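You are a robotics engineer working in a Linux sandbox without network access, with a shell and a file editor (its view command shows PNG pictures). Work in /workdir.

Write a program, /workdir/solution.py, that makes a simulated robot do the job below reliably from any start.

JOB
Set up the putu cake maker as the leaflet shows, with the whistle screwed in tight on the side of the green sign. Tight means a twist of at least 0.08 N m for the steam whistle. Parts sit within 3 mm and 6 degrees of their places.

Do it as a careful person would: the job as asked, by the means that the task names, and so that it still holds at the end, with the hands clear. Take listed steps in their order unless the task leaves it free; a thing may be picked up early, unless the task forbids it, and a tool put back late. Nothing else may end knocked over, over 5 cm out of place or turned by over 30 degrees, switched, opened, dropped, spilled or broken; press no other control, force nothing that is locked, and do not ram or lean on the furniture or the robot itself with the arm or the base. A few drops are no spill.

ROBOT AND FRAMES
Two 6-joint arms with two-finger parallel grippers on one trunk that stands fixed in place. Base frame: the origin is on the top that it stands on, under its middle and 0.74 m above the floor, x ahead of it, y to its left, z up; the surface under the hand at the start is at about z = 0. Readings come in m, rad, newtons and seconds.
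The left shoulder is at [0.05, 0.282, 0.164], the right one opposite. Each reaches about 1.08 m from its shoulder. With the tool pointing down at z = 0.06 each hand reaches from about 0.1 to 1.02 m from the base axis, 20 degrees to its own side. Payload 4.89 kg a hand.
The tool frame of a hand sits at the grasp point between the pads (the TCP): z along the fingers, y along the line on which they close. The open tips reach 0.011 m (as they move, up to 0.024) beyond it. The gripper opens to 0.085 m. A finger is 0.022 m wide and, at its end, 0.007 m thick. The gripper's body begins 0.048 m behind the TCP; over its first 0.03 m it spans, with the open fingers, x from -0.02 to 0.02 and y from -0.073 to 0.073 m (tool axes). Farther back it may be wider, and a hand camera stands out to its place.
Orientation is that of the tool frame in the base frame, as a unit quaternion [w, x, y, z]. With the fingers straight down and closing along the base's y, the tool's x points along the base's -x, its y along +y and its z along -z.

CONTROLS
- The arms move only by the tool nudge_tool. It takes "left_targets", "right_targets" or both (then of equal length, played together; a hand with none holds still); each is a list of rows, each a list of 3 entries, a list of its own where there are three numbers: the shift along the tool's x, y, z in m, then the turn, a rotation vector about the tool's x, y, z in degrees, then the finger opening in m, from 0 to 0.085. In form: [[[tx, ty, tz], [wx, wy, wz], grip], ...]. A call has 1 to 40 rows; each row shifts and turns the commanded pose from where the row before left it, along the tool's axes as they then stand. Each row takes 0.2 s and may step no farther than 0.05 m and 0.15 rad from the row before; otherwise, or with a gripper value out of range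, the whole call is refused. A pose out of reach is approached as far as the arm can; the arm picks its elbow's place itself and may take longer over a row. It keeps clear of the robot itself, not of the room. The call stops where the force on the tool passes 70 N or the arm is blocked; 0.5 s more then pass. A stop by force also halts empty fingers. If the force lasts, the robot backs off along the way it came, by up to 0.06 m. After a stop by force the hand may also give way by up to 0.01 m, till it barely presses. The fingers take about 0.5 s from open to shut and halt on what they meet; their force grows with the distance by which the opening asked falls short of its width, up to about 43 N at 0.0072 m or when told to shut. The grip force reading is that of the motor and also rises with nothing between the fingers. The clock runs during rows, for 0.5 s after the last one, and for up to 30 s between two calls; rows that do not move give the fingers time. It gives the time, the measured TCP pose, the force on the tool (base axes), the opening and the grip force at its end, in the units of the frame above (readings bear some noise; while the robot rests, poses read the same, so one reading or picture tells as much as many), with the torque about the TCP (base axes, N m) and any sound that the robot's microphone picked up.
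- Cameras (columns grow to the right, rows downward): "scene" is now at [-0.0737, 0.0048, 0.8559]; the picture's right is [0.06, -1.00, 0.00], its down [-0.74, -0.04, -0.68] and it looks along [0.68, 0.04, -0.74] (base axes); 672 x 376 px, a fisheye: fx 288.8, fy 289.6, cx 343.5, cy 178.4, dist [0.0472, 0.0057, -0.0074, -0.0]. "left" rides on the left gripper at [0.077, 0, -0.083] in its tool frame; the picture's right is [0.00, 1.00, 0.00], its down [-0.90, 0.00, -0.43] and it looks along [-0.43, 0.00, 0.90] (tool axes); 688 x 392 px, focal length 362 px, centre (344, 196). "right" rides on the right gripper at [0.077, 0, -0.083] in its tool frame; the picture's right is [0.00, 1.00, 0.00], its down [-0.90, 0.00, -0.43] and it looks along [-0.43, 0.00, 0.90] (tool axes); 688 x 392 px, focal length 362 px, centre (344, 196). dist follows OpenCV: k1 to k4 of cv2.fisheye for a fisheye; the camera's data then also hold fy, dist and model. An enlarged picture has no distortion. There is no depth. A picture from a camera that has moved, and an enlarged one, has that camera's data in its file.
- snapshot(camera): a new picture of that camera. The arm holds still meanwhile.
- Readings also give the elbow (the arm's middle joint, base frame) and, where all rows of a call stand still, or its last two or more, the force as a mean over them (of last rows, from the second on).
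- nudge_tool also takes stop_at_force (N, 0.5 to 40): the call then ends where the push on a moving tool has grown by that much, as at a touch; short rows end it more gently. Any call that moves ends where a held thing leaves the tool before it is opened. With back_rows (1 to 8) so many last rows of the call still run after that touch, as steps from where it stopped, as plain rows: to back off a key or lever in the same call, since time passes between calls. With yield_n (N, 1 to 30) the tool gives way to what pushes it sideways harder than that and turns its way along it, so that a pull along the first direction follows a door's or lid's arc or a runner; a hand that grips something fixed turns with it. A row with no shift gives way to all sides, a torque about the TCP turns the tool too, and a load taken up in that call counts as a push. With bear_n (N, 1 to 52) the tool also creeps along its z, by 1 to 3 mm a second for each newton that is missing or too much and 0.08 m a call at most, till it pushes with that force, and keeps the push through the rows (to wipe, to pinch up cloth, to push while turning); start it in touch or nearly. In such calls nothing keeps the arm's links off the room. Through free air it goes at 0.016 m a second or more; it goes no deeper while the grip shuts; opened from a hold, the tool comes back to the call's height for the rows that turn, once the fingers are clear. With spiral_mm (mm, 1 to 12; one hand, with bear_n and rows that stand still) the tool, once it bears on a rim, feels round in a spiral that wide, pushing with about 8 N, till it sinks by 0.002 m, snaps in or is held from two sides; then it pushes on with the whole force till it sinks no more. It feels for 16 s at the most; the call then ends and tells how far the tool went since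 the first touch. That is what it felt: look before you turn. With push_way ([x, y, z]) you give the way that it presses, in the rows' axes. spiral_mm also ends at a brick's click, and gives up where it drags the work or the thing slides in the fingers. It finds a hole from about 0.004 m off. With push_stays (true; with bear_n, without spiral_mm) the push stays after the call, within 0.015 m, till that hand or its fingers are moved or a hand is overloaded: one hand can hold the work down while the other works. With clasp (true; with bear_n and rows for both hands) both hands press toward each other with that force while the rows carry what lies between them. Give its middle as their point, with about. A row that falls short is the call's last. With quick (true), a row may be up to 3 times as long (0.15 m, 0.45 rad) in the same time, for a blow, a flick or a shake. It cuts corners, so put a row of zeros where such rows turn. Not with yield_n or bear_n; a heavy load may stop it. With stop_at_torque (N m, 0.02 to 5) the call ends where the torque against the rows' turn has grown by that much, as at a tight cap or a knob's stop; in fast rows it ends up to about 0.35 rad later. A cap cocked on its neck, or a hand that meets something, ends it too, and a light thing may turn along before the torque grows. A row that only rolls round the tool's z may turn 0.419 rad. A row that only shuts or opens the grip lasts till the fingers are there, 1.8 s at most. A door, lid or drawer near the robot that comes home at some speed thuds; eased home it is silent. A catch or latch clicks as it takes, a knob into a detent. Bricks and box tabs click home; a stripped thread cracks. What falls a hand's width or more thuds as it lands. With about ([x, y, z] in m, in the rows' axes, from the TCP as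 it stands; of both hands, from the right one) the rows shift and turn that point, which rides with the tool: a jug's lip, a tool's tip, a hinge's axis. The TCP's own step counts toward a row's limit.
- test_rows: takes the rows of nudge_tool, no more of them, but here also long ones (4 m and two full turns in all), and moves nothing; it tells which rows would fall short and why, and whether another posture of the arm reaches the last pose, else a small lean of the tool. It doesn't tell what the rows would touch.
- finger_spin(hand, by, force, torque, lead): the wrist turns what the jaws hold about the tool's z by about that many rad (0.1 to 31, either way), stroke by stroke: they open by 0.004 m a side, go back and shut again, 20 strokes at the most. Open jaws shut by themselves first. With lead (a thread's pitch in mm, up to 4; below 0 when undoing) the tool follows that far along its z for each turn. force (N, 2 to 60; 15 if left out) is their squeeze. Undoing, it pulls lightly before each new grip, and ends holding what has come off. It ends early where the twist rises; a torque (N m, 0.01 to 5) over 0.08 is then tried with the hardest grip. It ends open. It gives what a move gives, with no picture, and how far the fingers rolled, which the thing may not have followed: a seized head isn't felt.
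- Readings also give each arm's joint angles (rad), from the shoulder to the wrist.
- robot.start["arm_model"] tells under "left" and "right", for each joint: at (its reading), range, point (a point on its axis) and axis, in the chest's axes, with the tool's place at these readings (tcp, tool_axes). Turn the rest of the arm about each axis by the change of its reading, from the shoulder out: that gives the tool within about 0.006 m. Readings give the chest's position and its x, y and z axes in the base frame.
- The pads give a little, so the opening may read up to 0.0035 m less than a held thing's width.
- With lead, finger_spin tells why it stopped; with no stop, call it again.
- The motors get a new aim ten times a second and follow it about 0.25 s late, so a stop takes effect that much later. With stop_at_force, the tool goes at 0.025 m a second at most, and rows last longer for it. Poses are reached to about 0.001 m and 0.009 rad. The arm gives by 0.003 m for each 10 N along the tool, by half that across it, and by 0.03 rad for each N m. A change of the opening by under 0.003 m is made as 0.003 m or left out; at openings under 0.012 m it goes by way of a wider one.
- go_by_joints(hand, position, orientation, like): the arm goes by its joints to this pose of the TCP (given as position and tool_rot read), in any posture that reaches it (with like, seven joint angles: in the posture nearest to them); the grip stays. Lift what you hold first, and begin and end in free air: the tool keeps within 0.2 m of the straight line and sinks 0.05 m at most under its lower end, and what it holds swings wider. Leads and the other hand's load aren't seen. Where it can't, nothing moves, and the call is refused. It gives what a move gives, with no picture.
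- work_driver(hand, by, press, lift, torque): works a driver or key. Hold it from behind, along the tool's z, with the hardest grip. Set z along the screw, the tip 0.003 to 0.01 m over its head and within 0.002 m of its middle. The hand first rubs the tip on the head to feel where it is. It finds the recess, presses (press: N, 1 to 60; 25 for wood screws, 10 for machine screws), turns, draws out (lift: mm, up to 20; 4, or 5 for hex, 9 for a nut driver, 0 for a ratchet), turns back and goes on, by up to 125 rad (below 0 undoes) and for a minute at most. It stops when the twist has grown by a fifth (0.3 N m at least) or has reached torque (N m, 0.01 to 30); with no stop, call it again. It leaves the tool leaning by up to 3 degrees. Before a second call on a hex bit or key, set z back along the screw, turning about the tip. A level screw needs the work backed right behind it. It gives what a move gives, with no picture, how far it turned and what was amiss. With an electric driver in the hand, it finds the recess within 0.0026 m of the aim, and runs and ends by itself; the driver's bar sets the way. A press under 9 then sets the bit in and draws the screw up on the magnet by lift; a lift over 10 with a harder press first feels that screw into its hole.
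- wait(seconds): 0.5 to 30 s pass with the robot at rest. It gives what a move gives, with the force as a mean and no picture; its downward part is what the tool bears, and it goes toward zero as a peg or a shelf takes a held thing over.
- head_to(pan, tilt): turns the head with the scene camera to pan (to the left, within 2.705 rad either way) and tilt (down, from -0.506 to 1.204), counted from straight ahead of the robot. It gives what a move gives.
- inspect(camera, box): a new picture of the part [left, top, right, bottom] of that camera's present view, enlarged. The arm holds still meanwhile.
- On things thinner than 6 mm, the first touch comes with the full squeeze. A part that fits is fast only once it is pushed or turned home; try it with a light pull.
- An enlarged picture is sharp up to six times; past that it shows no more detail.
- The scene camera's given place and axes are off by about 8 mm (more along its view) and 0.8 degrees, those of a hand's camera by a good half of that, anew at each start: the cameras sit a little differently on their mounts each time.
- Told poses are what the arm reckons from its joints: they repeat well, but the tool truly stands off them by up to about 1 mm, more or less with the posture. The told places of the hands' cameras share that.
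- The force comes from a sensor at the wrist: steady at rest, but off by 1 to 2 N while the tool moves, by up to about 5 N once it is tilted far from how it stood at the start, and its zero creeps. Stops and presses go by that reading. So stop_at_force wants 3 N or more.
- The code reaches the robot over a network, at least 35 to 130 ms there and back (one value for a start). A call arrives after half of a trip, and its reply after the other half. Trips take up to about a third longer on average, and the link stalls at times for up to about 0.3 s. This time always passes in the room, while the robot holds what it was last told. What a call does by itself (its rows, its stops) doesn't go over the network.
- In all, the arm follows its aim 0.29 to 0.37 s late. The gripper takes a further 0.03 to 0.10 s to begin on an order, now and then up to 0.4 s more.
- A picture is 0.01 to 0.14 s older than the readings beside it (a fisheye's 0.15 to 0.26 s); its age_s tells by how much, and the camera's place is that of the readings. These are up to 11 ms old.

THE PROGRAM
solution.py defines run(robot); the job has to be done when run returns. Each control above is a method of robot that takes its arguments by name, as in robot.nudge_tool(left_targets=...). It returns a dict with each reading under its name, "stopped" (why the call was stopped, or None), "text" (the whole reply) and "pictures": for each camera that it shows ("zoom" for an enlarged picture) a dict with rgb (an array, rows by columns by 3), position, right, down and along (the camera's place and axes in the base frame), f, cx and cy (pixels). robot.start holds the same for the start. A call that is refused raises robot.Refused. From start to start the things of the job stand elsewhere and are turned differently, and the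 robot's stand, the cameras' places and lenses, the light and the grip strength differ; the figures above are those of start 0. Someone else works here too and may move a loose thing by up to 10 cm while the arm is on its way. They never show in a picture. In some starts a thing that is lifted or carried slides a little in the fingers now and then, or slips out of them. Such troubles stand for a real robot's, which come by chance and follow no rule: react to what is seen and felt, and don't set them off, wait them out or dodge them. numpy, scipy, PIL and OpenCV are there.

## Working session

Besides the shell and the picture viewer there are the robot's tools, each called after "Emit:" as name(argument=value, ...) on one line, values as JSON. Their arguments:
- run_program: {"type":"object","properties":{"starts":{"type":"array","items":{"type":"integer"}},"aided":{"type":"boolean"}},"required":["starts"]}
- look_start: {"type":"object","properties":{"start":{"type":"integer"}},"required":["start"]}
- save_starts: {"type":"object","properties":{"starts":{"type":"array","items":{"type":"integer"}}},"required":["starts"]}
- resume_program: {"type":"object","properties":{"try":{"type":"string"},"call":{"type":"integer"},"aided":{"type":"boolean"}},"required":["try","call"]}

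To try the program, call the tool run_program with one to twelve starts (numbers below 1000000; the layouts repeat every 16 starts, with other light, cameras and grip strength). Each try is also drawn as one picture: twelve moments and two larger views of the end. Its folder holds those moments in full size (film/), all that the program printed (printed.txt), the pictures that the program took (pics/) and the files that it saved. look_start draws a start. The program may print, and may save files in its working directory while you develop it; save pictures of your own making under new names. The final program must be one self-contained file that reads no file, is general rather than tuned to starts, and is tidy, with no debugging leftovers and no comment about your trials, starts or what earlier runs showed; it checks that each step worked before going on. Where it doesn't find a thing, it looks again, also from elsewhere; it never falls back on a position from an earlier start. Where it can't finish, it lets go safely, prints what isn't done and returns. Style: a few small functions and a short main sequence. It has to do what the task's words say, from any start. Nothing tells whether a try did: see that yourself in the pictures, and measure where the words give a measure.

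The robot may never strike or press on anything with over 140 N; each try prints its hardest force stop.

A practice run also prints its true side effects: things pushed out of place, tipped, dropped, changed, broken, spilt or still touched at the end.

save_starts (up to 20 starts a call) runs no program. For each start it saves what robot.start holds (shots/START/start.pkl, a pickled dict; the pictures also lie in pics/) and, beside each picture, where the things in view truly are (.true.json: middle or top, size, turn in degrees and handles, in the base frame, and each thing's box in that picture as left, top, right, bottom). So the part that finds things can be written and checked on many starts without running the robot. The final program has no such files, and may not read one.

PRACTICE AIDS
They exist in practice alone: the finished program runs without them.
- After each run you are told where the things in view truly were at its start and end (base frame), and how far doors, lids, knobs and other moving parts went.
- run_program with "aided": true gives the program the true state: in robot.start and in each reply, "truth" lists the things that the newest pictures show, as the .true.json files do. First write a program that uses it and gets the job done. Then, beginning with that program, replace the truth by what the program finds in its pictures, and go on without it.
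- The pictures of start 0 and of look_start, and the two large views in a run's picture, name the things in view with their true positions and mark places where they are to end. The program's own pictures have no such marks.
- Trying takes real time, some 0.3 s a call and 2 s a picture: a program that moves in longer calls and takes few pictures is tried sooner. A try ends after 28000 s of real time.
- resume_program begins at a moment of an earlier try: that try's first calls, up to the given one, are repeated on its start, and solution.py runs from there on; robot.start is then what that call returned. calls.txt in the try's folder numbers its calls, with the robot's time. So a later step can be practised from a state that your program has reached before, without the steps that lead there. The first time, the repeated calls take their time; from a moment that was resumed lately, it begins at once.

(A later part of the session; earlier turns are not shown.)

Emit:
run_program(starts=[48,35,38,40,41,45,47,37], aided=true)

```text
start 48: the program ran to its end; ended at 753 s after 382 calls; force stops 0; side effects: none; picture: runs/030_start48/film.png
truly, at the start (base frame, m): putu boiler middle [0.212, -0.15, 0.05], turned -81.0 degrees; boiler lid middle [0.533, -0.195, 0.028], turned 169.0 degrees; steam nozzle middle [0.225, 0.22, 0.032], turned 123.0 degrees; brass strainer middle [0.171, 0.08, 0.02], turned 179.0 degrees; steam nozzle middle [0.31, 0.075, 0.034], turned -90.0 degrees; brass strainer middle [0.441, 0.01, 0.023], turned 136.0 degrees; putu bamboo mould middle [0.338, -0.379, 0.042], turned 151.0 degrees; steam nozzle middle [0.381, 0.116, 0.032], turned -113.0 degrees; brass strainer middle [0.448, 0.142, 0.023], turned -84.0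 degrees; steam nozzle middle [0.359, 0.232, 0.032], turned -22.0 degrees; brass strainer middle [0.457, 0.247, 0.023], turned -89.0 degrees; putu bamboo mould middle [0.498, -0.402, 0.042], turned -146.0 degrees; steam whistle middle [0.31, -0.44, 0.049], turned -90.0 degrees; putu cake maker leaflet middle [0.635, 0.11, 0.133], turned -90.0 degrees; blue work board middle [0.349, -0.13, 0.014], turned -90.0 degrees
truly, at the end (base frame, m): putu boiler middle [0.237, -0.144, 0.05], turned -81.0 degrees; boiler lid middle [0.237, -0.143, 0.095], turned -81.0 degrees; steam nozzle middle [0.244, -0.186, 0.096], turned -33.0 degrees; brass strainer middle [0.254, -0.247, 0.115], turned -71.0 degrees; putu bamboo mould middle [0.231, -0.099, 0.136], turned 24.0 degrees; steam nozzle middle [0.22, -0.039, 0.096], turned -96.0 degrees; brass strainer middle [0.219, -0.039, 0.115], turned 131.0 degrees; putu bamboo mould middle [0.22, -0.039, 0.136], turned 145.0 degrees; steam nozzle middle [0.23, -0.099, 0.096], turned -45.0 degrees; brass strainer middle [0.231, -0.099, 0.115], turned -86.0 degrees; putu bamboo mould middle [0.245, -0.186, 0.136], turned 48.0 degrees; steam nozzle middle [0.253, -0.247, 0.096], turned -59.0 degrees; brass strainer middle [0.244, -0.185, 0.115], turned -99.0 degrees; putu bamboo mould middle [0.254, -0.247, 0.136], turned 178.0 degrees; steam whistle middle [0.198, -0.15, 0.111], turned -48.0 degrees
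c283 p65 maker is no longer where it was.; c380 p87 The putu cake maker is set up.
real 1284 s, cpu 134 s, sim 753 s, calls 382, pictures 88

start 35: the program ran to its end; ended at 715 s after 392 calls; force stops 0; side effects: none; picture: runs/030_start35/film.png
truly, at the start (base frame, m): putu boiler middle [0.274, -0.146, 0.05], turned -92.0 degrees; boiler lid middle [0.435, -0.195, 0.03], turned -100.0 degrees; steam nozzle middle [0.177, 0.12, 0.032], turned 82.0 degrees; brass strainer middle [0.193, 0.225, 0.023], turned 148.0 degrees; steam nozzle middle [0.456, 0.013, 0.032], turned -72.0 degrees; brass strainer middle [0.303, 0.144, 0.023], turned -92.0 degrees; steam nozzle middle [0.38, 0.102, 0.027], turned 110.0 degrees; brass strainer middle [0.438, 0.227, 0.023], turned -10.0 degrees; putu bamboo mould middle [0.342, -0.406, 0.042], turned 102.0 degrees; steam nozzle middle [0.365, 0.168, 0.032], turned -173.0 degrees; brass strainer middle [0.353, 0.234, 0.023], turned 121.0 degrees; putu bamboo mould middle [0.457, -0.423, 0.042], turned 28.0 degrees; putu cake maker leaflet middle [0.635, 0.11, 0.133], turned -90.0 degrees
truly, at the end (base frame, m): putu boiler middle [0.274, -0.146, 0.05], turned -92.0 degrees; boiler lid middle [0.274, -0.145, 0.095], turned -91.0 degrees; steam nozzle middle [0.276, -0.04, 0.096], turned 81.0 degrees; brass strainer middle [0.27, -0.251, 0.115], turned -94.0 degrees; putu bamboo mould middle [0.272, -0.188, 0.136], turned -104.0 degrees; steam nozzle middle [0.275, -0.101, 0.096], turned -19.0 degrees; brass strainer middle [0.276, -0.04, 0.115], turned -93.0 degrees; putu bamboo mould middle [0.271, -0.252, 0.136], turned -97.0 degrees; steam nozzle middle [0.271, -0.251, 0.096],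 turned -51.0 degrees; brass strainer middle [0.273, -0.188, 0.115], turned -13.0 degrees; putu bamboo mould middle [0.276, -0.039, 0.136], turned 101.0 degrees; steam nozzle middle [0.272, -0.189, 0.096], turned 170.0 degrees; brass strainer middle [0.275, -0.102, 0.115], turned 117.0 degrees; putu bamboo mould middle [0.274, -0.102, 0.136], turned 72.0 degrees; steam whistle middle [0.234, -0.144, 0.111], turned -77.0 degrees
c64 p24 right row 5 (right hand): held thing left tool.; c390 p84 The putu cake maker is set up.
real 1253 s, cpu 116 s, sim 715 s, calls 392, pictures 85

start 38: the program ran to its end; ended at 649 s after 344 calls; force stops 0; side effects: none; picture: runs/030_start38/film.png
truly, at the start (base frame, m): putu boiler middle [0.276, -0.178, 0.05], turned -90.0 degrees; boiler lid middle [0.517, -0.3, 0.029], turned -172.0 degrees; steam nozzle middle [0.176, 0.036, 0.032], turned 127.0 degrees; brass strainer middle [0.19, 0.178, 0.023], turned -35.0 degrees; steam nozzle middle [0.418, -0.154, 0.032], turned -148.0 degrees; brass strainer middle [0.334, 0.205, 0.023], turned 53.0 degrees; putu bamboo mould middle [0.332, -0.386, 0.042], turned 12.0 degrees; steam nozzle middle [0.31, 0.093, 0.032], turned 104.0 degrees; brass strainer middle [0.467, 0.183, 0.023], turned 158.0 degrees; steam nozzle middle [0.469, -0.072, 0.032], turned 45.0 degrees; brass strainer middle [0.417, 0.096, 0.023], turned 119.0 degrees; putu bamboo mould middle [0.408, -0.428, 0.042], turned 43.0 degrees; steam whistle middle [0.296, -0.488, 0.049], turned -90.0 degrees; putu cake maker leaflet middle [0.632, 0.018, 0.133], turned -90.0 degrees; blue work board middle [0.336, -0.178, 0.014], turned -90.0 degrees
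truly, at the end (base frame, m): putu boiler middle [0.276, -0.178, 0.05], turned -90.0 degrees; boiler lid middle [0.276, -0.177, 0.095], turned -90.0 degrees; steam nozzle middle [0.275, -0.071, 0.096], turned 127.0 degrees; brass strainer middle [0.275, -0.133, 0.115], turned -141.0 degrees; putu bamboo mould middle [0.277, -0.22, 0.136], turned 150.0 degrees; steam nozzle middle [0.275, -0.133, 0.096], turned -87.0 degrees; brass strainer middle [0.276, -0.22, 0.115], turned 55.0 degrees; putu bamboo mould middle [0.275, -0.071, 0.136], turned 12.0 degrees; steam nozzle middle [0.276, -0.283, 0.096], turned 44.0 degrees; brass strainer middle [0.276, -0.283, 0.115], turned 155.0 degrees; putu bamboo mould middle [0.276, -0.284, 0.136], turned 165.0 degrees; steam nozzle middle [0.276, -0.221, 0.096], turned -1.0 degrees; brass strainer middle [0.275, -0.071, 0.115], turned 125.0 degrees; putu bamboo mould middle [0.275, -0.133, 0.136], turned 88.0 degrees; steam whistle middle [0.236, -0.177, 0.111], turned -75.0 degrees
c342 p72 The putu cake maker is set up.
real 1090 s, cpu 103 s, sim 648 s, calls 344, pictures 73

start 40: the program ran to its end; ended at 830 s after 467 calls; force stops 0; side effects: none; picture: runs/030_start40/film.png
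truly, at the start (base frame, m): putu boiler middle [0.215, -0.054, 0.05], turned -120.0 degrees; boiler lid middle [0.437, -0.046, 0.03], turned -90.0 degrees; steam nozzle middle [0.19, 0.22, 0.032], turned -13.0 degrees; brass strainer middle [0.202, 0.293, 0.023], turned 170.0 degrees; putu bamboo mould middle [0.227, -0.311, 0.042], turned -96.0 degrees; steam nozzle middle [0.406, 0.227, 0.032], turned -66.0 degrees; brass strainer middle [0.422, 0.337, 0.023], turned 5.0 degrees; putu bamboo mould middle [0.325, -0.444, 0.042], turned -31.0 degrees; steam nozzle middle [0.38, 0.16, 0.034], turned -90.0 degrees; brass strainer middle [0.334, 0.242, 0.023], turned 82.0 degrees; putu bamboo mould middle [0.505, -0.324, 0.042], turned 163.0 degrees; steam nozzle middle [0.456, 0.159, 0.034], turned -90.0 degrees; brass strainer middle [0.475, 0.248, 0.023], turned -178.0 degrees; putu bamboo mould middle [0.384, -0.221, 0.042], turned -127.0 degrees; steam whistle middle [0.3, -0.355, 0.049], turned -90.0 degrees; blue work board middle [0.342, -0.045, 0.014], turned -90.0 degrees
truly, at the end (base frame, m): putu boiler middle [0.215, -0.054, 0.05], turned -120.0 degrees; boiler lid middle [0.215, -0.055, 0.095], turned -119.0 degrees; steam nozzle middle [0.236, -0.017, 0.096], turned 32.0 degrees; brass strainer middle [0.162, -0.147, 0.115], turned 42.0 degrees; putu bamboo mould middle [0.236, -0.016, 0.136], turned -96.0 degrees; steam nozzle middle [0.162, -0.147, 0.096], turned -155.0 degrees; brass strainer middle [0.192, -0.093, 0.115], turned 7.0 degrees; putu bamboo mould middle [0.193, -0.092, 0.136], turned -30.0 degrees; steam nozzle middle [0.266, 0.037, 0.096], turned -123.0 degrees; brass strainer middle [0.266, 0.037, 0.115], turned 80.0 degrees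; putu bamboo mould middle [0.163, -0.147, 0.136], turned 179.0 degrees; steam nozzle middle [0.193, -0.093, 0.096], turned -45.0 degrees; brass strainer middle [0.236, -0.017, 0.115], turned -176.0 degrees; putu bamboo mould middle [0.266, 0.037, 0.136], turned -126.0 degrees; steam whistle middle [0.18, -0.035, 0.111], turned -104.0 degrees
truly, parts that move: noodle crank turns from 0 (shut) to 360 (open) degrees: 0 at the start, 0 to 0 on the way, 0 at the end
c465 p112 The putu cake maker is set up.
real 1383 s, cpu 149 s, sim 830 s, calls 467, pictures 113

start 41: the program ran to its end; ended at 782 s after 421 calls; force stops 0; side effects: none; picture: runs/030_start41/film.png
truly, at the start (base frame, m): putu boiler middle [0.198, -0.049, 0.05], turned -119.0 degrees; boiler lid middle [0.444, -0.029, 0.03], turned 79.0 degrees; brass strainer middle [0.173, 0.262, 0.023], turned -179.0 degrees; putu bamboo mould middle [0.167, -0.313, 0.042], turned -102.0 degrees; steam nozzle middle [0.319, 0.237, 0.032], turned 9.0 degrees; brass strainer middle [0.485, 0.178, 0.023], turned 85.0 degrees; putu bamboo mould middle [0.285, -0.439, 0.042], turned 147.0 degrees; steam nozzle middle [0.372, 0.175, 0.034], turned -90.0 degrees; brass strainer middle [0.357, 0.304, 0.023], turned -31.0 degrees; putu bamboo mould middle [0.305, -0.259, 0.042], turned 67.0 degrees; steam nozzle middle [0.468, 0.277, 0.032], turned -133.0 degrees; brass strainer middle [0.482, 0.35, 0.023], turned 82.0 degrees; putu bamboo mould middle [0.393, -0.259, 0.042], turned 127.0 degrees; steam whistle middle [0.295, -0.34, 0.049], turned -90.0 degrees; blue work board middle [0.335, -0.03, 0.014], turned -90.0 degrees; putu cake maker leaflet middle [0.635, 0.21,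 0.133], turned -90.0 degrees
truly, at the end (base frame, m): putu boiler middle [0.198, -0.049, 0.05], turned -119.0 degrees; boiler lid middle [0.199, -0.049, 0.095], turned -119.0 degrees; steam nozzle middle [0.148, -0.142, 0.096], turned 51.0 degrees; brass strainer middle [0.147, -0.142, 0.115], turned -56.0 degrees; putu bamboo mould middle [0.178, -0.086, 0.136], turned -132.0 degrees; steam nozzle middle [0.22, -0.01, 0.096], turned 26.0 degrees; putu bamboo mould middle [0.147, -0.142, 0.136], turned 177.0 degrees; steam nozzle middle [0.251, 0.044, 0.096], turned -90.0 degrees; brass strainer middle [0.22, -0.01, 0.115], turned -29.0 degrees; putu bamboo mould middle [0.251, 0.044, 0.136], turned 68.0 degrees; steam nozzle middle [0.177, -0.087, 0.096], turned -147.0 degrees; brass strainer middle [0.177, -0.086, 0.115], turned 80.0 degrees; putu bamboo mould middle [0.22, -0.009, 0.136], turned 143.0 degrees; steam whistle middle [0.164, -0.029, 0.111], turned -103.0 degrees
c163 p45 fingers missed nozzle.; c419 p91 The putu cake maker is set up.
real 1349 s, cpu 132 s, sim 782 s, calls 421, pictures 92

start 45: the program ran to its end; ended at 1390 s after 616 calls; force stops 0; side effects: none; picture: runs/030_start45/film.png
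truly, at the start (base frame, m): putu boiler middle [0.226, -0.059, 0.05], turned -121.0 degrees; boiler lid middle [0.43, -0.03, 0.03], turned -90.0 degrees; steam nozzle middle [0.22, 0.175, 0.034], turned -90.0 degrees; putu bamboo mould middle [0.216, -0.303, 0.042], turned -128.0 degrees; steam nozzle middle [0.297, 0.356, 0.032], turned -91.0 degrees; brass strainer middle [0.49, 0.267, 0.023], turned -15.0 degrees; putu bamboo mould middle [0.298, -0.424, 0.042], turned 147.0 degrees; steam nozzle middle [0.487, 0.334, 0.032], turned -75.0 degrees; brass strainer middle [0.375, 0.231, 0.023], turned -176.0 degrees; putu bamboo mould middle [0.393, -0.347, 0.042], turned 132.0 degrees; steam nozzle middle [0.324, 0.132, 0.027], turned -120.0 degrees; brass strainer middle [0.493, 0.185, 0.023], turned 7.0 degrees; putu bamboo mould middle [0.546, -0.404, 0.019], turned -97.0 degrees; steam whistle middle [0.295, -0.34, 0.049], turned -90.0 degrees; putu cake maker leaflet middle [0.629, 0.178, 0.133], turned -89.0 degrees; blue work board middle [0.335, -0.03, 0.014], turned -90.0 degrees
truly, at the end (base frame, m): putu boiler middle [0.224, -0.061, 0.05], turned -124.0 degrees; boiler lid middle [0.224, -0.061, 0.095], turned -124.0 degrees; steam nozzle middle [0.283, 0.027, 0.096], turned -91.0 degrees; putu bamboo mould middle [0.284, 0.027, 0.136], turned 3.0 degrees; steam nozzle middle [0.249, -0.024, 0.096], turned -80.0 degrees; putu bamboo mould middle [0.201, -0.097, 0.136], turned 143.0 degrees; steam nozzle middle [0.2, -0.097, 0.096], turned -45.0 degrees; putu bamboo mould middle [0.249, -0.023, 0.136], turned 143.0 degrees; steam nozzle middle [0.165, -0.148, 0.096], turned -76.0 degrees; putu bamboo mould middle [0.165, -0.148, 0.136],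 turned -3.0 degrees; steam whistle middle [0.191, -0.038, 0.111], turned -106.0 degrees
c189 p48 nozzle doesn't sit.; c519 p134 right arm has no clear way.; c530 p137 left arm has no clear way.; c541 p140 left arm has no clear way.; c553 p144 right arm has no clear way.; c564 p147 right arm has no clear way.; c572 p149 left arm has no clear way.; c586 p155 left arm has no clear way.; c602 p161 mould is no longer where it was.; c616 p166 Not done: mould is no longer where it was. On lid so far: ['whistle', 'nozzle', 'nozzle', 'nozzle', 'nozzle', 'strainer', 'strainer', 'strainer', 'strainer', 'mould', 'mould', 'mould'].
real 2366 s, cpu 494 s, sim 1384 s, calls 616, pictures 167

start 47: the program ran to its end; ended at 753 s after 396 calls; force stops 0; side effects: none; picture: runs/030_start47/film.png
truly, at the start (base frame, m): putu boiler middle [0.198, -0.19, 0.05], turned 140.0 degrees; boiler lid middle [0.532, -0.191, 0.028], turned -171.0 degrees; steam nozzle middle [0.23, 0.274, 0.032], turned -144.0 degrees; brass strainer middle [0.155, 0.239, 0.019], turned 64.0 degrees; putu bamboo mould middle [0.191, -0.39, 0.042], turned 118.0 degrees; steam nozzle middle [0.341, 0.277, 0.032], turned -163.0 degrees; brass strainer middle [0.494, 0.01, 0.023], turned -148.0 degrees; putu bamboo mould middle [0.411, -0.33, 0.042], turned 156.0 degrees; steam nozzle middle [0.385, 0.172, 0.027], turned 180.0 degrees; brass strainer middle [0.47, 0.163, 0.023], turned -49.0 degrees; putu bamboo mould middle [0.351, -0.448, 0.042], turned -21.0 degrees; steam nozzle middle [0.488, 0.288, 0.032], turned 32.0 degrees; brass strainer middle [0.485, 0.093, 0.023], turned 173.0 degrees; putu bamboo mould middle [0.492, -0.374, 0.042], turned -51.0 degrees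; steam whistle middle [0.295, -0.39, 0.049], turned -90.0 degrees; putu cake maker leaflet middle [0.635, 0.16, 0.133], turned -90.0 degrees
truly, at the end (base frame, m): putu boiler middle [0.197, -0.19, 0.05], turned 140.0 degrees; boiler lid middle [0.197, -0.189, 0.095], turned 140.0 degrees; steam nozzle middle [0.278, -0.256, 0.096], turned 86.0 degrees; brass strainer middle [0.116, -0.12, 0.115], turned 157.0 degrees; putu bamboo mould middle [0.231, -0.217, 0.136], turned 80.0 degrees; steam nozzle middle [0.231, -0.216, 0.096], turned 153.0 degrees; brass strainer middle [0.278, -0.256, 0.115], turned -142.0 degrees; putu bamboo mould middle [0.278, -0.256, 0.136], turned 161.0 degrees; steam nozzle middle [0.116, -0.12, 0.096], turned -81.0 degrees; brass strainer middle [0.163, -0.161, 0.115], turned 144.0 degrees; putu bamboo mould middle [0.164, -0.16, 0.136], turned -31.0 degrees; steam nozzle middle [0.163, -0.16, 0.096], turned -127.0 degrees; brass strainer middle [0.23, -0.216, 0.115], turned 131.0 degrees; putu bamboo mould middle [0.115, -0.12, 0.136], turned -46.0 degrees; steam whistle middle [0.223, -0.158, 0.111], turned -83.0 degrees
c55 p24 boiler is no longer where it was.; c68 p29 boiler is no longer where it was.; c99 p36 lid doesn't sit.; c394 p94 The putu cake maker is set up.
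real 1296 s, cpu 139 s, sim 752 s, calls 396, pictures 95

start 37: the program ran to its end; ended at 659 s after 354 calls; force stops 0; side effects: none; picture: runs/030_start37/film.png
truly, at the start (base frame, m): putu boiler middle [0.241, -0.15, 0.05], turned -104.0 degrees; boiler lid middle [0.43, -0.13, 0.03], turned -90.0 degrees; steam nozzle middle [0.22, 0.075, 0.034], turned -90.0 degrees; brass strainer middle [0.187, 0.172, 0.023], turned 151.0 degrees; steam nozzle middle [0.441, 0.234, 0.032], turned 88.0 degrees; brass strainer middle [0.296, 0.16, 0.023], turned -90.0 degrees; putu bamboo mould middle [0.282, -0.39, 0.042], turned 147.0 degrees; steam nozzle middle [0.415, 0.05, 0.033], turned 97.0 degrees; brass strainer middle [0.346, 0.227, 0.023], turned 98.0 degrees; putu bamboo mould middle [0.327, -0.484, 0.042], turned 83.0 degrees; steam nozzle middle [0.494, 0.054, 0.032], turned 54.0 degrees; brass strainer middle [0.364, 0.143, 0.023], turned -112.0 degrees; putu bamboo mould middle [0.466, -0.383, 0.042], turned 75.0 degrees; steam whistle middle [0.295, -0.44, 0.049], turned -90.0 degrees; putu cake maker leaflet middle [0.635, 0.11, 0.133], turned -90.0 degrees
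truly, at the end (base frame, m): putu boiler middle [0.257, -0.136, 0.05], turned -104.0 degrees; boiler lid middle [0.257, -0.136, 0.095], turned -104.0 degrees; steam nozzle middle [0.283, -0.033, 0.096], turned -58.0 degrees; brass strainer middle [0.246, -0.178, 0.115], turned 45.0 degrees; putu bamboo mould middle [0.269, -0.092, 0.136], turned -177.0 degrees; steam nozzle middle [0.232, -0.239, 0.096], turned -31.0 degrees; brass strainer middle [0.283, -0.034, 0.115], turned -89.0 degrees; putu bamboo mould middle [0.284, -0.033, 0.136], turned 149.0 degrees; steam nozzle middle [0.268, -0.092, 0.096], turned 144.0 degrees; brass strainer middle [0.232, -0.238, 0.115], turned 58.0 degrees; putu bamboo mould middle [0.233, -0.238, 0.136], turned 129.0 degrees; steam nozzle middle [0.246, -0.178, 0.096], turned -5.0 degrees; brass strainer middle [0.268, -0.092, 0.115], turned -111.0 degrees; putu bamboo mould middle [0.246, -0.178, 0.136], turned 76.0 degrees; steam whistle middle [0.218, -0.126, 0.111], turned -26.0 degrees
c352 p71 The putu cake maker is set up.
real 1149 s, cpu 100 s, sim 659 s, calls 354, pictures 72
```

```bash
cd /workdir; awk '/^c(4[89][0-9]|5[0-9][0-9]|6[0-9][0-9]) /' runs/030_start45/log.txt | cut -c1-220
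```

```text
c481 t938 p116 identify [ 146. -113.   90.] -> mould [195.3 -98.2 121.3] tilt 6 yaw 0.1 score 0.23 err [ -5.7  -1.2 -14.7] (true tilt 0)
c482 t938 p117 identify [ 292. -349.   13.] -> mould [ 283.4 -333.6   31.8] tilt 93 yaw 179.2 score 0.11 err [ 118.4 -185.6 -104.2] (true tilt 0)
c482 t938 p117 scanned [ 420. -100.    0.] 
c488 t951 p119 identify [264. -88.  90.] -> strainer [257.9 -69.5  99.7] tilt 38 yaw 112.2 score 0.26 err [  8.9 -46.5 -15.3] (true tilt 0)
c489 t951 p120 identify [268. 193.  13.] -> mould [225.7 181.9  42.8] tilt 1 yaw 0.0 score 0.06 err [-58.3 154.9 -93.2] (true tilt 0)
c490 t951 p121 identify [377. 189.  13.] -> whistle [354.2 178.6  42.8] tilt 1 yaw 0.0 score 0.04 err [163.2 216.6 -68.2] (true tilt 0)
c490 t951 p121 scanned [200. 200.   0.] 
c495 t969 p122 scanned [ 220. -420.    0.] 
c499 t973 p124 identify [ 524. -447.   13.] -> strainer [ 513.7 -438.3   24.1] tilt 3 yaw 0.0 score 0.07 err [ 348.7 -290.3  -90.9] (true tilt 0)
c499 t973 p124 scanned [ 550. -400.    0.] 
c504 t982 p125 scanned [400. 450.   0.] 
c510 t990 p127 identify [297. -24.  90.] -> mould [251.6 -23.1 135.2] tilt 4 yaw -0.1 score 0.37 err [ 2.6 -0.1 -0.8] (true tilt 0)
c511 t990 p128 identify [-87. -25.  13.] -> mould [-115.1  -38.5   29.1] tilt 104 yaw -179.9 score 0.35 err [-280.1  109.5 -106.9] (true tilt 0)
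c512 t990 p129 identify [ 241. -107.   90.] -> strainer [ 219.8 -104.4  111.8] tilt 34 yaw -157.4 score 0.24 err [19.8 -7.4 -3.2] (true tilt 0)
c513 t990 p130 identify [-89.  64.  13.] -> whistle [-81.   74.4  21.6] tilt 83 yaw 81.7 score 0.16 err [-272.   112.4  -89.4] (true tilt 0)
c514 t990 p131 identify [210. 166.  13.] -> whistle [232.3 165.2  23. ] tilt 102 yaw 4.6 score 0.31 err [ 41.3 203.2 -88. ] (true tilt 0)
c515 t990 p132 identify [ 113. -316.   13.] -> mould [  93.6 -268.9   42.8] tilt 2 yaw 0.0 score 0.03 err [ -71.4 -120.9  -93.2] (true tilt 0)
c516 t990 p133 identify [174. -25.  90.] -> mould [184.9  -7.9 107.9] tilt 93 yaw 176.9 score 0.11 err [-64.1  15.1 -28.1] (true tilt 0)
c516 t990 p133 scanned [100. -50.   0.] mm
c519 t1018 p134 recheck True maker [224.7 -60.8  89. ] tilt 0 yaw -124.2 score 0.37 moved [0.1 0.  1.3] 0.3 deg err [ 0.7  0.2 -0.5] (true tilt 0)
c519 t1018 p134 recheck True mould [252.  -23.3 135.6] tilt 5 yaw -0.1 score 0.57 moved [ 1.1 -0.2  0.4] 1.3 deg err [ 3.  -0.3 -0.4] (true tilt 0)
c519 t1018 p134 sits True [ 2.7  1.1 -0.4] 5.0 deg
c519 t1018 p134 ======== fill mould
c519 t1018 p134 reach_for raised the right arm has no clear way
c519 t1018 p134 take raised the right arm has no clear way
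c519 t1018 p134 fill raised the right arm has no clear way
c519 t1018 p134 ## Mishap: the right arm has no clear way.
c528 t1051 p137 identify [ 181. -126.   91.] -> strainer [ 187.  -112.5  101.6] tilt 5 yaw -0.1 score 0.21 err [-13.  -15.5 -13.4] (true tilt 0)
c528 t1051 p137 scanned [263. -25.   0.] m
c528 t1051 p137 ======== fill mould
c530 t1086 p137 reach_for raised the left arm has no clear way
c530 t1086 p137 take raised the left arm has no clear way
c530 t1086 p137 fill raised the left arm has no clear way
c530 t1086 p137 ## Mishap: the left arm has no clear way.
c539 t1097 p140 identify [ 295. -342.   13.] -> whistle [ 300.3 -334.5   42.6] tilt 1 yaw -0.0 score 0.06 err [ 109.3 -296.5  -68.4] (true tilt 0)
c539 t1097 p140 scanned [ 349. -285.    0.] m
c539 t1097 p140 ======== fill mould
c541 t1124 p140 reach_for raised the left arm has no clear way
c541 t1124 p140 take raised the left arm has no clear way
c541 t1124 p140 fill raised the left arm has no clear way
c541 t1124 p140 ## Mishap: the left arm has no clear way.
c550 t1134 p143 identify [457. 186.  13.] -> strainer [450.  182.1  34.3] tilt 75 yaw 0.1 score 0.21 err [167.  155.1 -80.7] (true tilt 0)
c551 t1134 p144 identify [217. 186.  13.] -> mould [235.6 188.6  42.8] tilt 2 yaw -0.0 score 0.04 err [-48.4 161.6 -93.2] (true tilt 0)
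c551 t1134 p144 scanned [347. 287.   0.] m
c551 t1134 p144 ======== fill mould
c553 t1159 p144 reach_for raised the right arm has no clear way
c553 t1159 p144 take raised the right arm has no clear way
c553 t1159 p144 fill raised the right arm has no clear way
c553 t1159 p144 ## Mishap: the right arm has no clear way.
c562 t1170 p147 identify [460. 190.  13.] -> whistle [434.7 184.9  22.1] tilt 75 yaw -0.8 score 0.27 err [243.7 222.9 -88.9] (true tilt 0)
c562 t1170 p147 scanned [346. 286.   0.] m
c562 t1170 p147 ======== fill mould
c564 t1199 p147 reach_for raised the right arm has no clear way
c564 t1199 p147 take raised the right arm has no clear way
c564 t1199 p147 fill raised the right arm has no clear way
c564 t1199 p147 ## Mishap: the right arm has no clear way.
c572 t1212 p149 scanned [347. 286.   0.] m
c572 t1212 p149 ======== fill mould
c572 t1212 p149 reach_for raised the left arm has no clear way
c572 t1212 p149 take raised the left arm has no clear way
c572 t1212 p149 fill raised the left arm has no clear way
c572 t1212 p149 ## Mishap: the left arm has no clear way.
c577 t1236 p150 find again maker
c580 t1242 p151 large maker [224.2 -60.6  89.8] tilt 1 yaw -123.9 score 0.39 err [0.2 0.5 0.3] (true tilt 0)
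c584 t1256 p153 identify [459. 188.  13.] -> mould [428.  176.1  32.4] tilt 90 yaw -177.8 score 0.12 err [ 144.   149.1 -103.6] (true tilt 0)
c585 t1256 p154 identify [216. 185.  13.] -> mould [241.9 190.   43.3] tilt 1 yaw -0.0 score 0.04 err [-42.1 163.  -92.7] (true tilt 0)
c586 t1256 p155 identify [265. 189.  13.] -> whistle [301.9 186.   42.5] tilt 2 yaw -0.0 score 0.05 err [110.9 224.  -68.5] (true tilt 0)
c586 t1256 p155 scanned [346. 280.   0.] m
c586 t1256 p155 ======== fill mould
c586 t1256 p155 reach_for raised the left arm has no clear way
c586 t1256 p155 take raised the left arm has no clear way
c586 t1256 p155 fill raised the left arm has no clear way
c586 t1256 p155 ## Mishap: the left arm has no clear way.
c595 t1305 p158 identify [460. 188.  13.] -> strainer [449.9 178.6  23.9] tilt 2 yaw -0.0 score 0.07 err [166.9 151.6 -91.1] (true tilt 0)
c596 t1305 p159 identify [264. 191.  13.] -> mould [240.7 189.2  44.1] tilt 2 yaw -0.0 score 0.05 err [-43.3 162.2 -91.9] (true tilt 0)
c597 t1305 p160 identify [220. 186.  13.] -> mould [240.3 191.6  43.5] tilt 1 yaw -0.0 score 0.04 err [-43.7 164.6 -92.5] (true tilt 0)
c597 t1305 p160 scanned [350. 275.   0.] m
c597 t1305 p160 ======== fill mould
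c602 t1351 p161 identify [-97. -18.   4.] -> mould [-96.9 -57.9  31.6] tilt 2 yaw -0.0 score 0.03 err [-261.9   90.1 -104.4] (true tilt 0)
c602 t1351 p161 recheck False mould [-115.1  -38.5   29.1] tilt 104 yaw -179.9 score 0.05 moved [0. 0. 0.] 0.0 deg err [-280.1  109.5 -106.9] (true tilt 0)
c602 t1351 p161 reach_for raised the mould is no longer where it was
c602 t1351 p161 take raised the mould is no longer where it was
c602 t1351 p161 fill raised the mould is no longer where it was
c602 t1351 p161 ## Mishap: the mould is no longer where it was.
c614 t1384 p164 identify [-113.  -38.    4.] -> mould [-111.7  -33.9   33.4] tilt 1 yaw -0.0 score 0.07 err [-276.7  114.1 -102.6] (true tilt 0)
c614 t1384 p164 recheck False mould [-115.1  -38.5   29.1] tilt 104 yaw -179.9 score 0.07 moved [0. 0. 0.] 0.0 deg err [-280.1  109.5 -106.9] (true tilt 0)
c615 t1384 p165 identify [132.  21.  13.] -> whistle [147.9   6.5  12.6] tilt 87 yaw 108.4 score 0.16 err [-43.1  44.5 -98.4] (true tilt 0)
c616 t1384 p166 identify [123. -16.  13.] -> whistle [141.8   4.9  22. ] tilt 87 yaw 98.7 score 0.15 err [-49.2  42.9 -89. ] (true tilt 0)
c616 t1384 p166 scanned [-155.  -50.    0.] 
c616 t1384 p166 ## Not done: the mould is no longer where it was. On the lid so far: ['whistle', 'nozzle', 'nozzle', 'nozzle', 'nozzle', 'strainer', 'strainer', 'strainer', 'strainer', 'mould', 'mould', 'mould'].
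```

```bash
cd /workdir && awk '/^c([4-9][0-9]|1[01][0-9]) /' runs/030_start47/log.txt | cut -c1-220; echo; awk '/^c(1[78][0-9]|19[0-9]|20[0-9]) /' runs/030_start45/log.txt | cut -c1-220
```

```text
c40 t58 p15 recheck True nozzle [386.5 174.1  28. ] tilt 61 yaw 90.1 score 0.57 moved [ 1.9  3.5 -2.6] 1.7 deg err [1.5 2.1 1. ] (true tilt 61)
c41 t58 p16 recheck True strainer [496.   12.8  24.4] tilt 1 yaw -0.0 score 0.47 moved [1.9 2.9 0.7] 1.3 deg err [2.  2.8 1.4] (true tilt 0)
c42 t58 p17 recheck True strainer [486.6  95.9  24.8] tilt 1 yaw 0.0 score 0.55 moved [ 1.7  3.3 -0.9] 0.9 deg err [1.6 2.9 1.8] (true tilt 0)
c43 t58 p18 identify [233. 287.  13.] -> nozzle [231.  276.   29.1] tilt 2 yaw -0.0 score 0.63 err [ 1.   2.  -2.9] (true tilt 0)
c44 t58 p19 identify [342. 296.  13.] -> nozzle [342.6 279.8  29. ] tilt 3 yaw -0.1 score 0.57 err [ 1.6  2.8 -3. ] (true tilt 0)
c45 t58 p20 identify [152. 238.  13.] -> strainer [155.  240.9  14.9] tilt 30 yaw 180.0 score 0.46 err [-0.   1.9 -4.1] (true tilt 31)
c46 t58 p21 identify [488. 296.  13.] -> nozzle [489.8 290.7  31.3] tilt 1 yaw -0.0 score 0.64 err [ 1.8  2.7 -0.7] (true tilt 0)
c46 t58 p21 scanned [365. 201.  -0.] mmmmnnnnssssw
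c46 t58 p21     board [335.3 -78.9  14. ] tilt 0 yaw -89.9 score 0.52
c46 t58 p21     leaflet [638.5 165.2 133. ] tilt 0 yaw -89.6 score 0.58
c46 t58 p21     lid [ 534.7 -189.3   24.9] tilt 4 yaw -170.5 score 0.45
c46 t58 p21     boiler [ 200.3 -189.5   44.7] tilt 1 yaw 139.5 score 0.54
c46 t58 p21     mould [ 351.8 -448.6   41.9] tilt 1 yaw 0.0 score 0.69
c46 t58 p21     mould [ 412.  -330.4   40.7] tilt 0 yaw 0.0 score 0.71
c46 t58 p21     mould [ 493.7 -374.6   36.5] tilt 2 yaw 0.0 score 0.63
c46 t58 p21     mould [ 191.9 -390.6   42.2] tilt 1 yaw -0.0 score 0.59
c46 t58 p21     whistle [ 294.9 -390.8   43.4] tilt 0 yaw -0.0 score 0.46
c46 t58 p21     nozzle [386.5 174.1  28. ] tilt 61 yaw 90.1 score 0.57
c46 t58 p21     strainer [496.   12.8  24.4] tilt 1 yaw -0.0 score 0.47
c46 t58 p21     strainer [486.6  95.9  24.8] tilt 1 yaw 0.0 score 0.55
c46 t58 p21     strainer [470.4 163.6  22.1] tilt 0 yaw -0.0 score 0.44
c46 t58 p21     nozzle [231.  276.   29.1] tilt 2 yaw -0.0 score 0.63
c46 t58 p21     nozzle [342.6 279.8  29. ] tilt 3 yaw -0.1 score 0.57
c46 t58 p21     strainer [155.  240.9  14.9] tilt 30 yaw 180.0 score 0.46
c46 t58 p21     nozzle [489.8 290.7  31.3] tilt 1 yaw -0.0 score 0.64
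c49 t73 p22 ======== fill lid
c55 t81 p24 measure raised the boiler is no longer where it was
c55 t81 p24 fill raised the boiler is no longer where it was
c55 t81 p24 ## Mishap: the boiler is no longer where it was.
c64 t88 p27 identify [ 301. -404.   14.] -> whistle [ 295.5 -387.8   52. ] tilt 1 yaw -0.0 score 0.38 err [0.5 2.2 3. ] (true tilt 0)
c64 t88 p27 recheck True whistle [ 295.5 -387.8   52. ] tilt 1 yaw -0.0 score 0.38 moved [1.2 2.9 8.7] 1.1 deg err [0.5 2.2 3. ] (true tilt 0)
c64 t88 p27 scanned [ 209. -191.    0.] mmmmnnnnssssw
c64 t88 p27 ======== fill lid
c68 t92 p29 measure raised the boiler is no longer where it was
c68 t92 p29 fill raised the boiler is no longer where it was
c68 t92 p29 ## Mishap: the boiler is no longer where it was.
c76 t102 p31 scanned [ 209. -190.    0.] mmmmnnnnssssw
c76 t102 p31 ======== fill lid
c80 t106 p33 measure boiler [ 199.7 -191.6   46. ] tilt 2 yaw 139.4 score 0.54 err [ 1.7 -1.6 -4. ] (true tilt 0)
c83 t111 p34 recheck True lid [ 532.4 -190.5   27. ] tilt 4 yaw -170.8 score 0.67 moved [-2.3 -1.1  2. ] 1.1 deg err [ 0.4  0.5 -1. ] (true tilt 4)
c86 t115 p34 reached right lean 4 grasp [ 0.   4.  28.2] slant 0 w 0.022
c88 t118 p34 took lid grip 22.0 -> 22.0
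c91 t122 p35 load lid [ 202.7 -193.3  134.6] tilt 2 yaw 139.4 score 0.53 slid [ 0.3 -0.4 -0. ] 0.0 deg err [-0.3  0.7 -0.4] (true tilt 2)
c95 t126 p35    feel went [ 0.  -0.1 -2.2] short of goal [ 0.7 -0.5 17.1] [ 0.6  0.1 -1.3]
c96 t133 p35    nudge_tool stopped: stopped in row 1 (right hand): it sank and bears again, or is held from two sides; the commanded pose is now the measured one [0.4, 1.2, -2.1] [-0.04, -0.02, 0.08]
c96 t133 p35    wiggle went [-4.2  3.  -8.8] short of goal right joints allow a turn about the tool's z of: [2.618, -3.316] the right tool went since the first touch: [-0.0037, 0.0028, -0.0078] stopped in row 1 (right ha
c98 t136 p35 put lid  [0. 0. 3.] [-4.3  2.3  3.2]
c99 t136 p36 recheck True lid [ 197.8 -190.5   94.3] tilt 0 yaw 140.2 score 0.71 moved [ 1.  -0.3  0.2] 3.2 deg err [ 0.8  0.5 -0.7] (true tilt 0)
c99 t136 p36 sits False [-3.4  2.1  3.4] 2.4 deg
c99 t136 p36 fill raised the lid doesn't sit
c99 t136 p36 ## Mishap: the lid doesn't sit.
c104 t144 p37 find again boiler
c109 t153 p38 large boiler [ 199.9 -189.5   46.7] tilt 0 yaw 140.7 score 0.41 err [ 1.9  0.5 -3.3] (true tilt 0)
c113 t159 p40 identify [ 271. -539.   22.] -> whistle [ 292.5 -428.4   47.8] tilt 8 yaw -0.0 score 0.18 err [ -2.5 -38.4  -1.2] (true tilt 0)
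c113 t159 p40 recheck False whistle [ 295.5 -387.8   52. ] tilt 1 yaw -0.0 score 0.20 moved [0. 0. 0.] 0.0 deg err [0.5 2.2 3. ] (true tilt 0)
c114 t159 p41 identify [-44. -94.  13.] -> mould [ 84.1 -27.5  46.2] tilt 3 yaw -0.0 score 0.17 err [-106.9  362.5    4.2] (true tilt 0)
c115 t159 p42 identify [185.  -1.  13.] -> mould [213.7  66.9  43.6] tilt 2 yaw -0.0 score 0.05 err [-197.3  396.9    1.6] (true tilt 0)
c116 t159 p43 identify [218.  52.  13.] -> mould [214.   67.5  43.5] tilt 2 yaw 0.0 score 0.05 err [-197.   397.5    1.5] (true tilt 0)
c116 t159 p43 scanned [ 198. -194.    0.] mmmmnnnnssss
c116 t159 p43 ======== fill lid

c170 t357 p45 recheck True maker [226.4 -58.8  75.1] tilt 0 yaw -120.6 score 0.51 moved [-0.1 -0.2 -0.2] 0.4 deg err [ 0.4  0.2 -1.4] (true tilt 0)
c170 t357 p45 recheck True nozzle [204.1 -96.6  94.6] tilt 1 yaw 44.4 score 0.61 moved [ 0.1  0.6 -0.7] 0.7 deg err [ 0.1  0.4 -1.4] (true tilt 0)
c170 t357 p45 sits True [ 0.1  0.1 -0.1] 0.7 deg
c170 t357 p45 ======== fill nozzle
c173 t374 p46 identify [322. 132.  12.] -> nozzle [324.2 132.   26.9] tilt 61 yaw -90.0 score 0.45 err [ 0.2 -0.  -0.1] (true tilt 61)
c173 t374 p46 recheck True nozzle [324.2 132.   26.9] tilt 61 yaw -90.0 score 0.45 moved [-0.7  0.1 -0.4] 0.7 deg err [ 0.2 -0.  -0.1] (true tilt 61)
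c176 t380 p46 reached left lean 19 grasp [-7.5  2.  41.5] slant 45 w 0.045
c178 t384 p46 took nozzle grip 44.7 -> 44.7
c181 t389 p47 recheck True maker [226.4 -59.2  75.9] tilt 0 yaw -120.2 score 0.73 moved [-0.1 -0.5  0.8] 0.6 deg err [ 0.3 -0.3 -0.6] (true tilt 0)
c181 t389 p47 load nozzle [ 172.5 -149.8  143.1] tilt 1 yaw -60.7 score 0.44 slid [-0.2  0.1  0.3] 0.6 deg err [ 0.5 -0.8  0.1] (true tilt 0)
c185 t395 p47    feel went [ 0.1  0.4 -6.5] short of goal [ 0.  -0.4 17.1] [-3.6  1.6 -0.4]
c186 t409 p47    wiggle went [ -9.    5.  -11.8] short of goal left joints allow a turn about the tool's z of: [2.793, -3.142] the left tool went since the first touch: [-0.0089, 0.0046, 0.0] [ -6.4 -11.1   9.1]
c188 t413 p47 put nozzle  [106.   0. -14.] [-9.3  3.7  0.5]
c189 t413 p48 recheck True maker [222.3 -58.6  76.1] tilt 1 yaw -121.1 score 0.38 moved [-4.1  0.5  0.3] 1.0 deg err [-1.8  1.2 -0.4] (true tilt 0)
c189 t413 p48 recheck True nozzle [ 164.1 -147.    95.1] tilt 0 yaw -61.1 score 0.61 moved [ 0.4  0.2 -0.2] 1.3 deg err [ 0.1 -0.  -0.9] (true tilt 0)
c189 t413 p48 sits False [-3.3  2.6  0.5] 0.6 deg
c189 t413 p48 fill raised the nozzle doesn't sit
c189 t413 p48 ## Mishap: the nozzle doesn't sit.
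c200 t428 p51 identify [ 121. -158.   91.] -> nozzle [ 131.3 -133.6  111.4] tilt 6 yaw -0.1 score 0.07 err [-32.7  13.4  15.4] (true tilt 0)
c201 t428 p52 identify [214. 166.  13.] -> mould [235.4 169.5  32.5] tilt 95 yaw -1.3 score 0.28 err [ 19.4 472.5  -9.5] (true tilt 0)
c201 t428 p52 scanned [ 158. -114.    0.] mmmmnssss
c201 t428 p52 ======== fill nozzle
c206 t442 p53 recheck True maker [222.5 -58.4  75.8] tilt 1 yaw -122.4 score 0.57 moved [ 0.5  0.1 -0.4] 1.6 deg err [-1.3  1.3 -0.7] (true tilt 0)
c206 t442 p53 recheck True nozzle [ 163.9 -146.2   94.4] tilt 1 yaw -62.4 score 0.61 moved [-0.3  1.3 -0.7] 1.9 deg err [-0.1  0.8 -1.6] (true tilt 0)
c206 t442 p53 sits False [-2.1  2.1 -0.2] 0.9 deg
```

```bash
cd /workdir && awk '/^c(4[0-7][0-9]|48[0-1]) /' runs/030_start45/log.txt | cut -c1-200; grep -n "^c[1-5][0-9] " runs/030_start45/log.txt | grep -v identify | cut -c1-160 | tail -25
```

```text
c400 t792 p88 identify [538.  73.  13.] -> mould [562.9  58.5  42.8] tilt 2 yaw 0.0 score 0.12 err [280.9  32.5 -93.2] (true tilt 0)
c400 t792 p88 scanned [284.  28. 106.] 
c406 t806 p90 identify [ 299. -347.   13.] -> strainer [ 289.3 -327.5   33.8] tilt 70 yaw -90.0 score 0.21 err [ 124.3 -179.5  -81.2] (true tilt 0)
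c406 t806 p90 scanned [ 200. -150.    0.] 
c412 t815 p92 identify [461. 191.  13.] -> mould [434.9 184.4  42. ] tilt 2 yaw -0.0 score 0.08 err [152.9 158.4 -94. ] (true tilt 0)
c413 t815 p93 identify [249.   2.  90.] -> mould [279.1  19.7 126.5] tilt 1 yaw -0.0 score 0.36 err [-2.9 -6.3 -9.5] (true tilt 0)
c414 t815 p94 identify [219. 187.  13.] -> mould [259.7 185.3  42.5] tilt 2 yaw 0.0 score 0.04 err [-22.3 159.3 -93.5] (true tilt 0)
c415 t815 p95 identify [262. 192.  13.] -> mould [309.6 185.7  42.1] tilt 2 yaw -0.0 score 0.06 err [ 27.6 159.7 -93.9] (true tilt 0)
c415 t815 p95 scanned [380. 220.   0.] m
c418 t832 p96 recheck True maker [224.8 -60.4  88.1] tilt 0 yaw -123.8 score 0.48 moved [-0.  -0.1 -0.2] 0.8 deg err [ 0.8  0.7 -1.4] (true tilt 0)
c418 t832 p96 recheck True mould [282.1  25.2 134.3] tilt 3 yaw -3.8 score 0.64 moved [2.9 4.7 7.8] 4.1 deg err [ 0.1 -0.8 -1.7] (true tilt 0)
c418 t832 p96 sits False [-1.7 -2.8 -0.3] 2.6 deg
c421 t838 p97 recheck True mould [282.8  26.7 133.6] tilt 1 yaw -3.8 score 0.56 moved [-0.   2.8 -0.7] 2.8 deg err [ 0.8  0.7 -2.4] (true tilt 0)
c424 t842 p97 reached left lean 1 grasp [-0.  -0.  49.9] slant 0 w 0.038
c426 t846 p97 took mould grip 36.7 -> 36.7
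c429 t848 p98 recheck True maker [225.1 -60.5  88.1] tilt 0 yaw -123.9 score 0.45 moved [ 0.3 -0.1  0.1] 0.2 deg err [ 1.1  0.5 -1.4] (true tilt 0)
c429 t848 p98 load mould [284.7  28.9 190. ] tilt 0 yaw -18.7 score 0.58 slid [-0.4 -0.1 -0.9] 0.2 deg err [ 1.7 -0.1 -1. ] (true tilt 1)
c433 t859 p98    feel went [  0.6   0.  -23.2] short of goal [ 0.4 -0.2  5.1] [-0.8  0.7 -0.8]
c435 t862 p98 put mould  [-106.    0.   16.] [ 0.2 -0.3  0.1]
c436 t862 p99 recheck True maker [224.8 -60.3  87.6] tilt 0 yaw -124.2 score 0.54 moved [-0.3  0.2 -0.5] 0.3 deg err [ 0.8  0.8 -1.9] (true tilt 0)
c436 t862 p99 recheck True mould [284.6  27.2 135.9] tilt 3 yaw -19.2 score 0.65 moved [1.5 0.3 1.5] 3.3 deg err [ 0.6  0.2 -0.1] (true tilt 0)
c436 t862 p99 sits True [ 0.3 -0.4  1.7] 2.8 deg
c436 t862 p99 ======== review
c441 t871 p100 recheck True maker [224.9 -60.3  88.4] tilt 0 yaw -124.1 score 0.40 moved [ 0.1 -0.1  0.8] 0.7 deg err [ 0.9  0.6 -1.1] (true tilt 0)
c441 t871 p100 recheck True mould [247.4 -25.3 140. ] tilt 4 yaw -124.2 score 0.53 moved [-3.6 -3.2  5.6] 4.1 deg err [-1.6 -2.3  4. ] (true tilt 0)
c441 t871 p100 sits False [-2.1 -1.1  4.3] 4.6 deg
c444 t875 p101 recheck True maker [224.6 -60.6  88.8] tilt 0 yaw -124.3 score 0.42 moved [-0.3 -0.2  0.4] 0.5 deg err [ 0.6  0.4 -0.7] (true tilt 0)
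c444 t875 p101 recheck True mould [203.2 -96.8 135.3] tilt 5 yaw -124.0 score 0.63 moved [5.7 0.5 0.3] 5.1 deg err [ 2.2  0.2 -0.7] (true tilt 0)
c444 t875 p101 sits False [ 3.7  0.3 -0.2] 4.8 deg
c447 t878 p102 recheck True maker [224.8 -60.3  88.1] tilt 0 yaw -124.2 score 0.39 moved [ 0.2  0.3 -0.7] 0.4 deg err [ 0.8  0.7 -1.4] (true tilt 0)
c447 t878 p102 recheck True mould [ 164.5 -147.9  134.9] tilt 0 yaw -124.2 score 0.64 moved [-0.5  0.4 -0.2] 0.9 deg err [-0.5  0.1 -1.1] (true tilt 0)
c447 t878 p102 sits True [-0.6 -0.1 -0.2] 0.7 deg
c452 t887 p103 recheck True maker [224.6 -60.9  87.6] tilt 0 yaw -124.1 score 0.36 moved [-0.2 -0.6 -0.5] 0.1 deg err [ 0.6  0.2 -1.9] (true tilt 0)
c452 t887 p103 recheck True mould [283.5  27.  134.5] tilt 1 yaw -124.1 score 0.64 moved [-1.3 -0.5 -0.6] 1.2 deg err [-0.5 -0.  -1.5] (true tilt 0)
c452 t887 p103 sits True [-0.3 -0.2  0. ] 1.2 deg
c452 t887 p103 ======== fill mould
c458 t896 p105 identify [ 187. -125.   90.] -> mould [ 199.3 -101.2  122.5] tilt 4 yaw 0.0 score 0.16 err [ -1.7  -4.2 -13.5] (true tilt 0)
c458 t896 p105 scanned [249. -24. 105.] 
c462 t903 p107 identify [255.  19.  90.] -> mould [251.1 -17.7 125. ] tilt 2 yaw -0.0 score 0.24 err [  2.1   5.3 -11. ] (true tilt 0)
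c463 t903 p108 identify [ 300. -346.   13.] -> strainer [ 289.3 -327.6   34. ] tilt 70 yaw -90.0 score 0.14 err [ 124.3 -179.6  -81. ] (true tilt 0)
c463 t903 p108 scanned [ 200. -150.    0.] 
c469 t917 p110 identify [460. 190.  13.] -> mould [435.6 185.8  42.8] tilt 2 yaw -0.0 score 0.08 err [151.6 158.8 -93.2] (true tilt 0)
c470 t917 p111 identify [220. 186.  13.] -> mould [259.6 185.6  43. ] tilt 2 yaw -0.0 score 0.04 err [-24.4 158.6 -93. ] (true tilt 0)
c470 t917 p111 scanned [380. 220.   0.] 
c476 t928 p113 identify [ 294. -339.   13.] -> strainer [ 301.4 -347.1   33.2] tilt 84 yaw 89.7 score 0.31 err [ 136.4 -199.1  -81.8] (true tilt 0)
c477 t928 p114 identify [ 520. -447.   13.] -> whistle [ 524.1 -478.5   43.1] tilt 4 yaw -0.1 score 0.05 err [ 333.1 -440.5  -67.9] (true tilt 0)
c477 t928 p114 scanned [ 380. -400.    0.] 
c481 t938 p116 identify [ 146. -113.   90.] -> mould [195.3 -98.2 121.3] tilt 6 yaw 0.1 score 0.23 err [ -5.7  -1.2 -14.7] (true tilt 0)
1:c19 t23 p2 large board [335.1 -29.3  14. ] tilt 0 yaw -90.0 score 0.52 
2:c19 t23 p2 large leaflet [630.7 181.  133. ] tilt 0 yaw -89.2 score 0.68 
3:c19 t23 p2 large lid [430.  -29.3  29.4] tilt 1 yaw 89.9 score 0.45 err [ 0.   0.7 -0.6] (true tilt 0)
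4:c19 t23 p2 large boiler [226.5 -58.9  47.6] tilt 0 yaw 59.1 score 0.54 err [ 0.5  0.1 -2.4] (true tilt 0)
11:c28 t33 p9 scanned [ 365. -309.    0.] mmmmw
15:c34 t49 p13 scanned [365. -29.   0.] mmmmnssw
25:c48 t63 p23 scanned [365. 251.   0.] mmmmnnnnssssw
26:c48 t63 p23     board [335.1 -29.3  14. ] tilt 0 yaw -90.0 score 0.52
27:c48 t63 p23     leaflet [630.7 181.  133. ] tilt 0 yaw -89.2 score 0.68
28:c48 t63 p23     lid [430.  -29.3  29.4] tilt 1 yaw -90.1 score 0.45
29:c48 t63 p23     boiler [226.5 -58.9  47.6] tilt 0 yaw 59.1 score 0.54
30:c48 t63 p23     mould [ 549.8 -402.1   16.3] tilt 89 yaw -5.4 score 0.72
31:c48 t63 p23     mould [ 394.2 -346.2   40. ] tilt 0 yaw 0.0 score 0.64
32:c48 t63 p23     mould [ 299.2 -424.7   38. ] tilt 1 yaw -0.0 score 0.59
33:c48 t63 p23     mould [ 215.9 -303.3   39.4] tilt 0 yaw 0.0 score 0.55
34:c48 t63 p23     whistle [ 293.  -340.9   44.7] tilt 5 yaw -0.1 score 0.53
35:c48 t63 p23     strainer [375.7 232.   21.9] tilt 1 yaw -0.0 score 0.57
36:c48 t63 p23     strainer [494.  185.6  22.9] tilt 1 yaw -0.0 score 0.45
37:c48 t63 p23     nozzle [324.9 132.   27.5] tilt 60 yaw -90.2 score 0.51
38:c48 t63 p23     strainer [210.2 315.   20.6] tilt 1 yaw 0.0 score 0.55
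39:c48 t63 p23     strainer [490.1 267.3  23.2] tilt 1 yaw 0.2 score 0.57
40:c48 t63 p23     nozzle [296.8 356.5  29.8] tilt 1 yaw -0.0 score 0.53
41:c48 t63 p23     nozzle [487.2 334.6  30.5] tilt 1 yaw 0.0 score 0.52
42:c48 t63 p23     nozzle [219.5 174.5  31.2] tilt 1 yaw 0.0 score 0.53
43:c58 t101 p25 ======== fill lid
```

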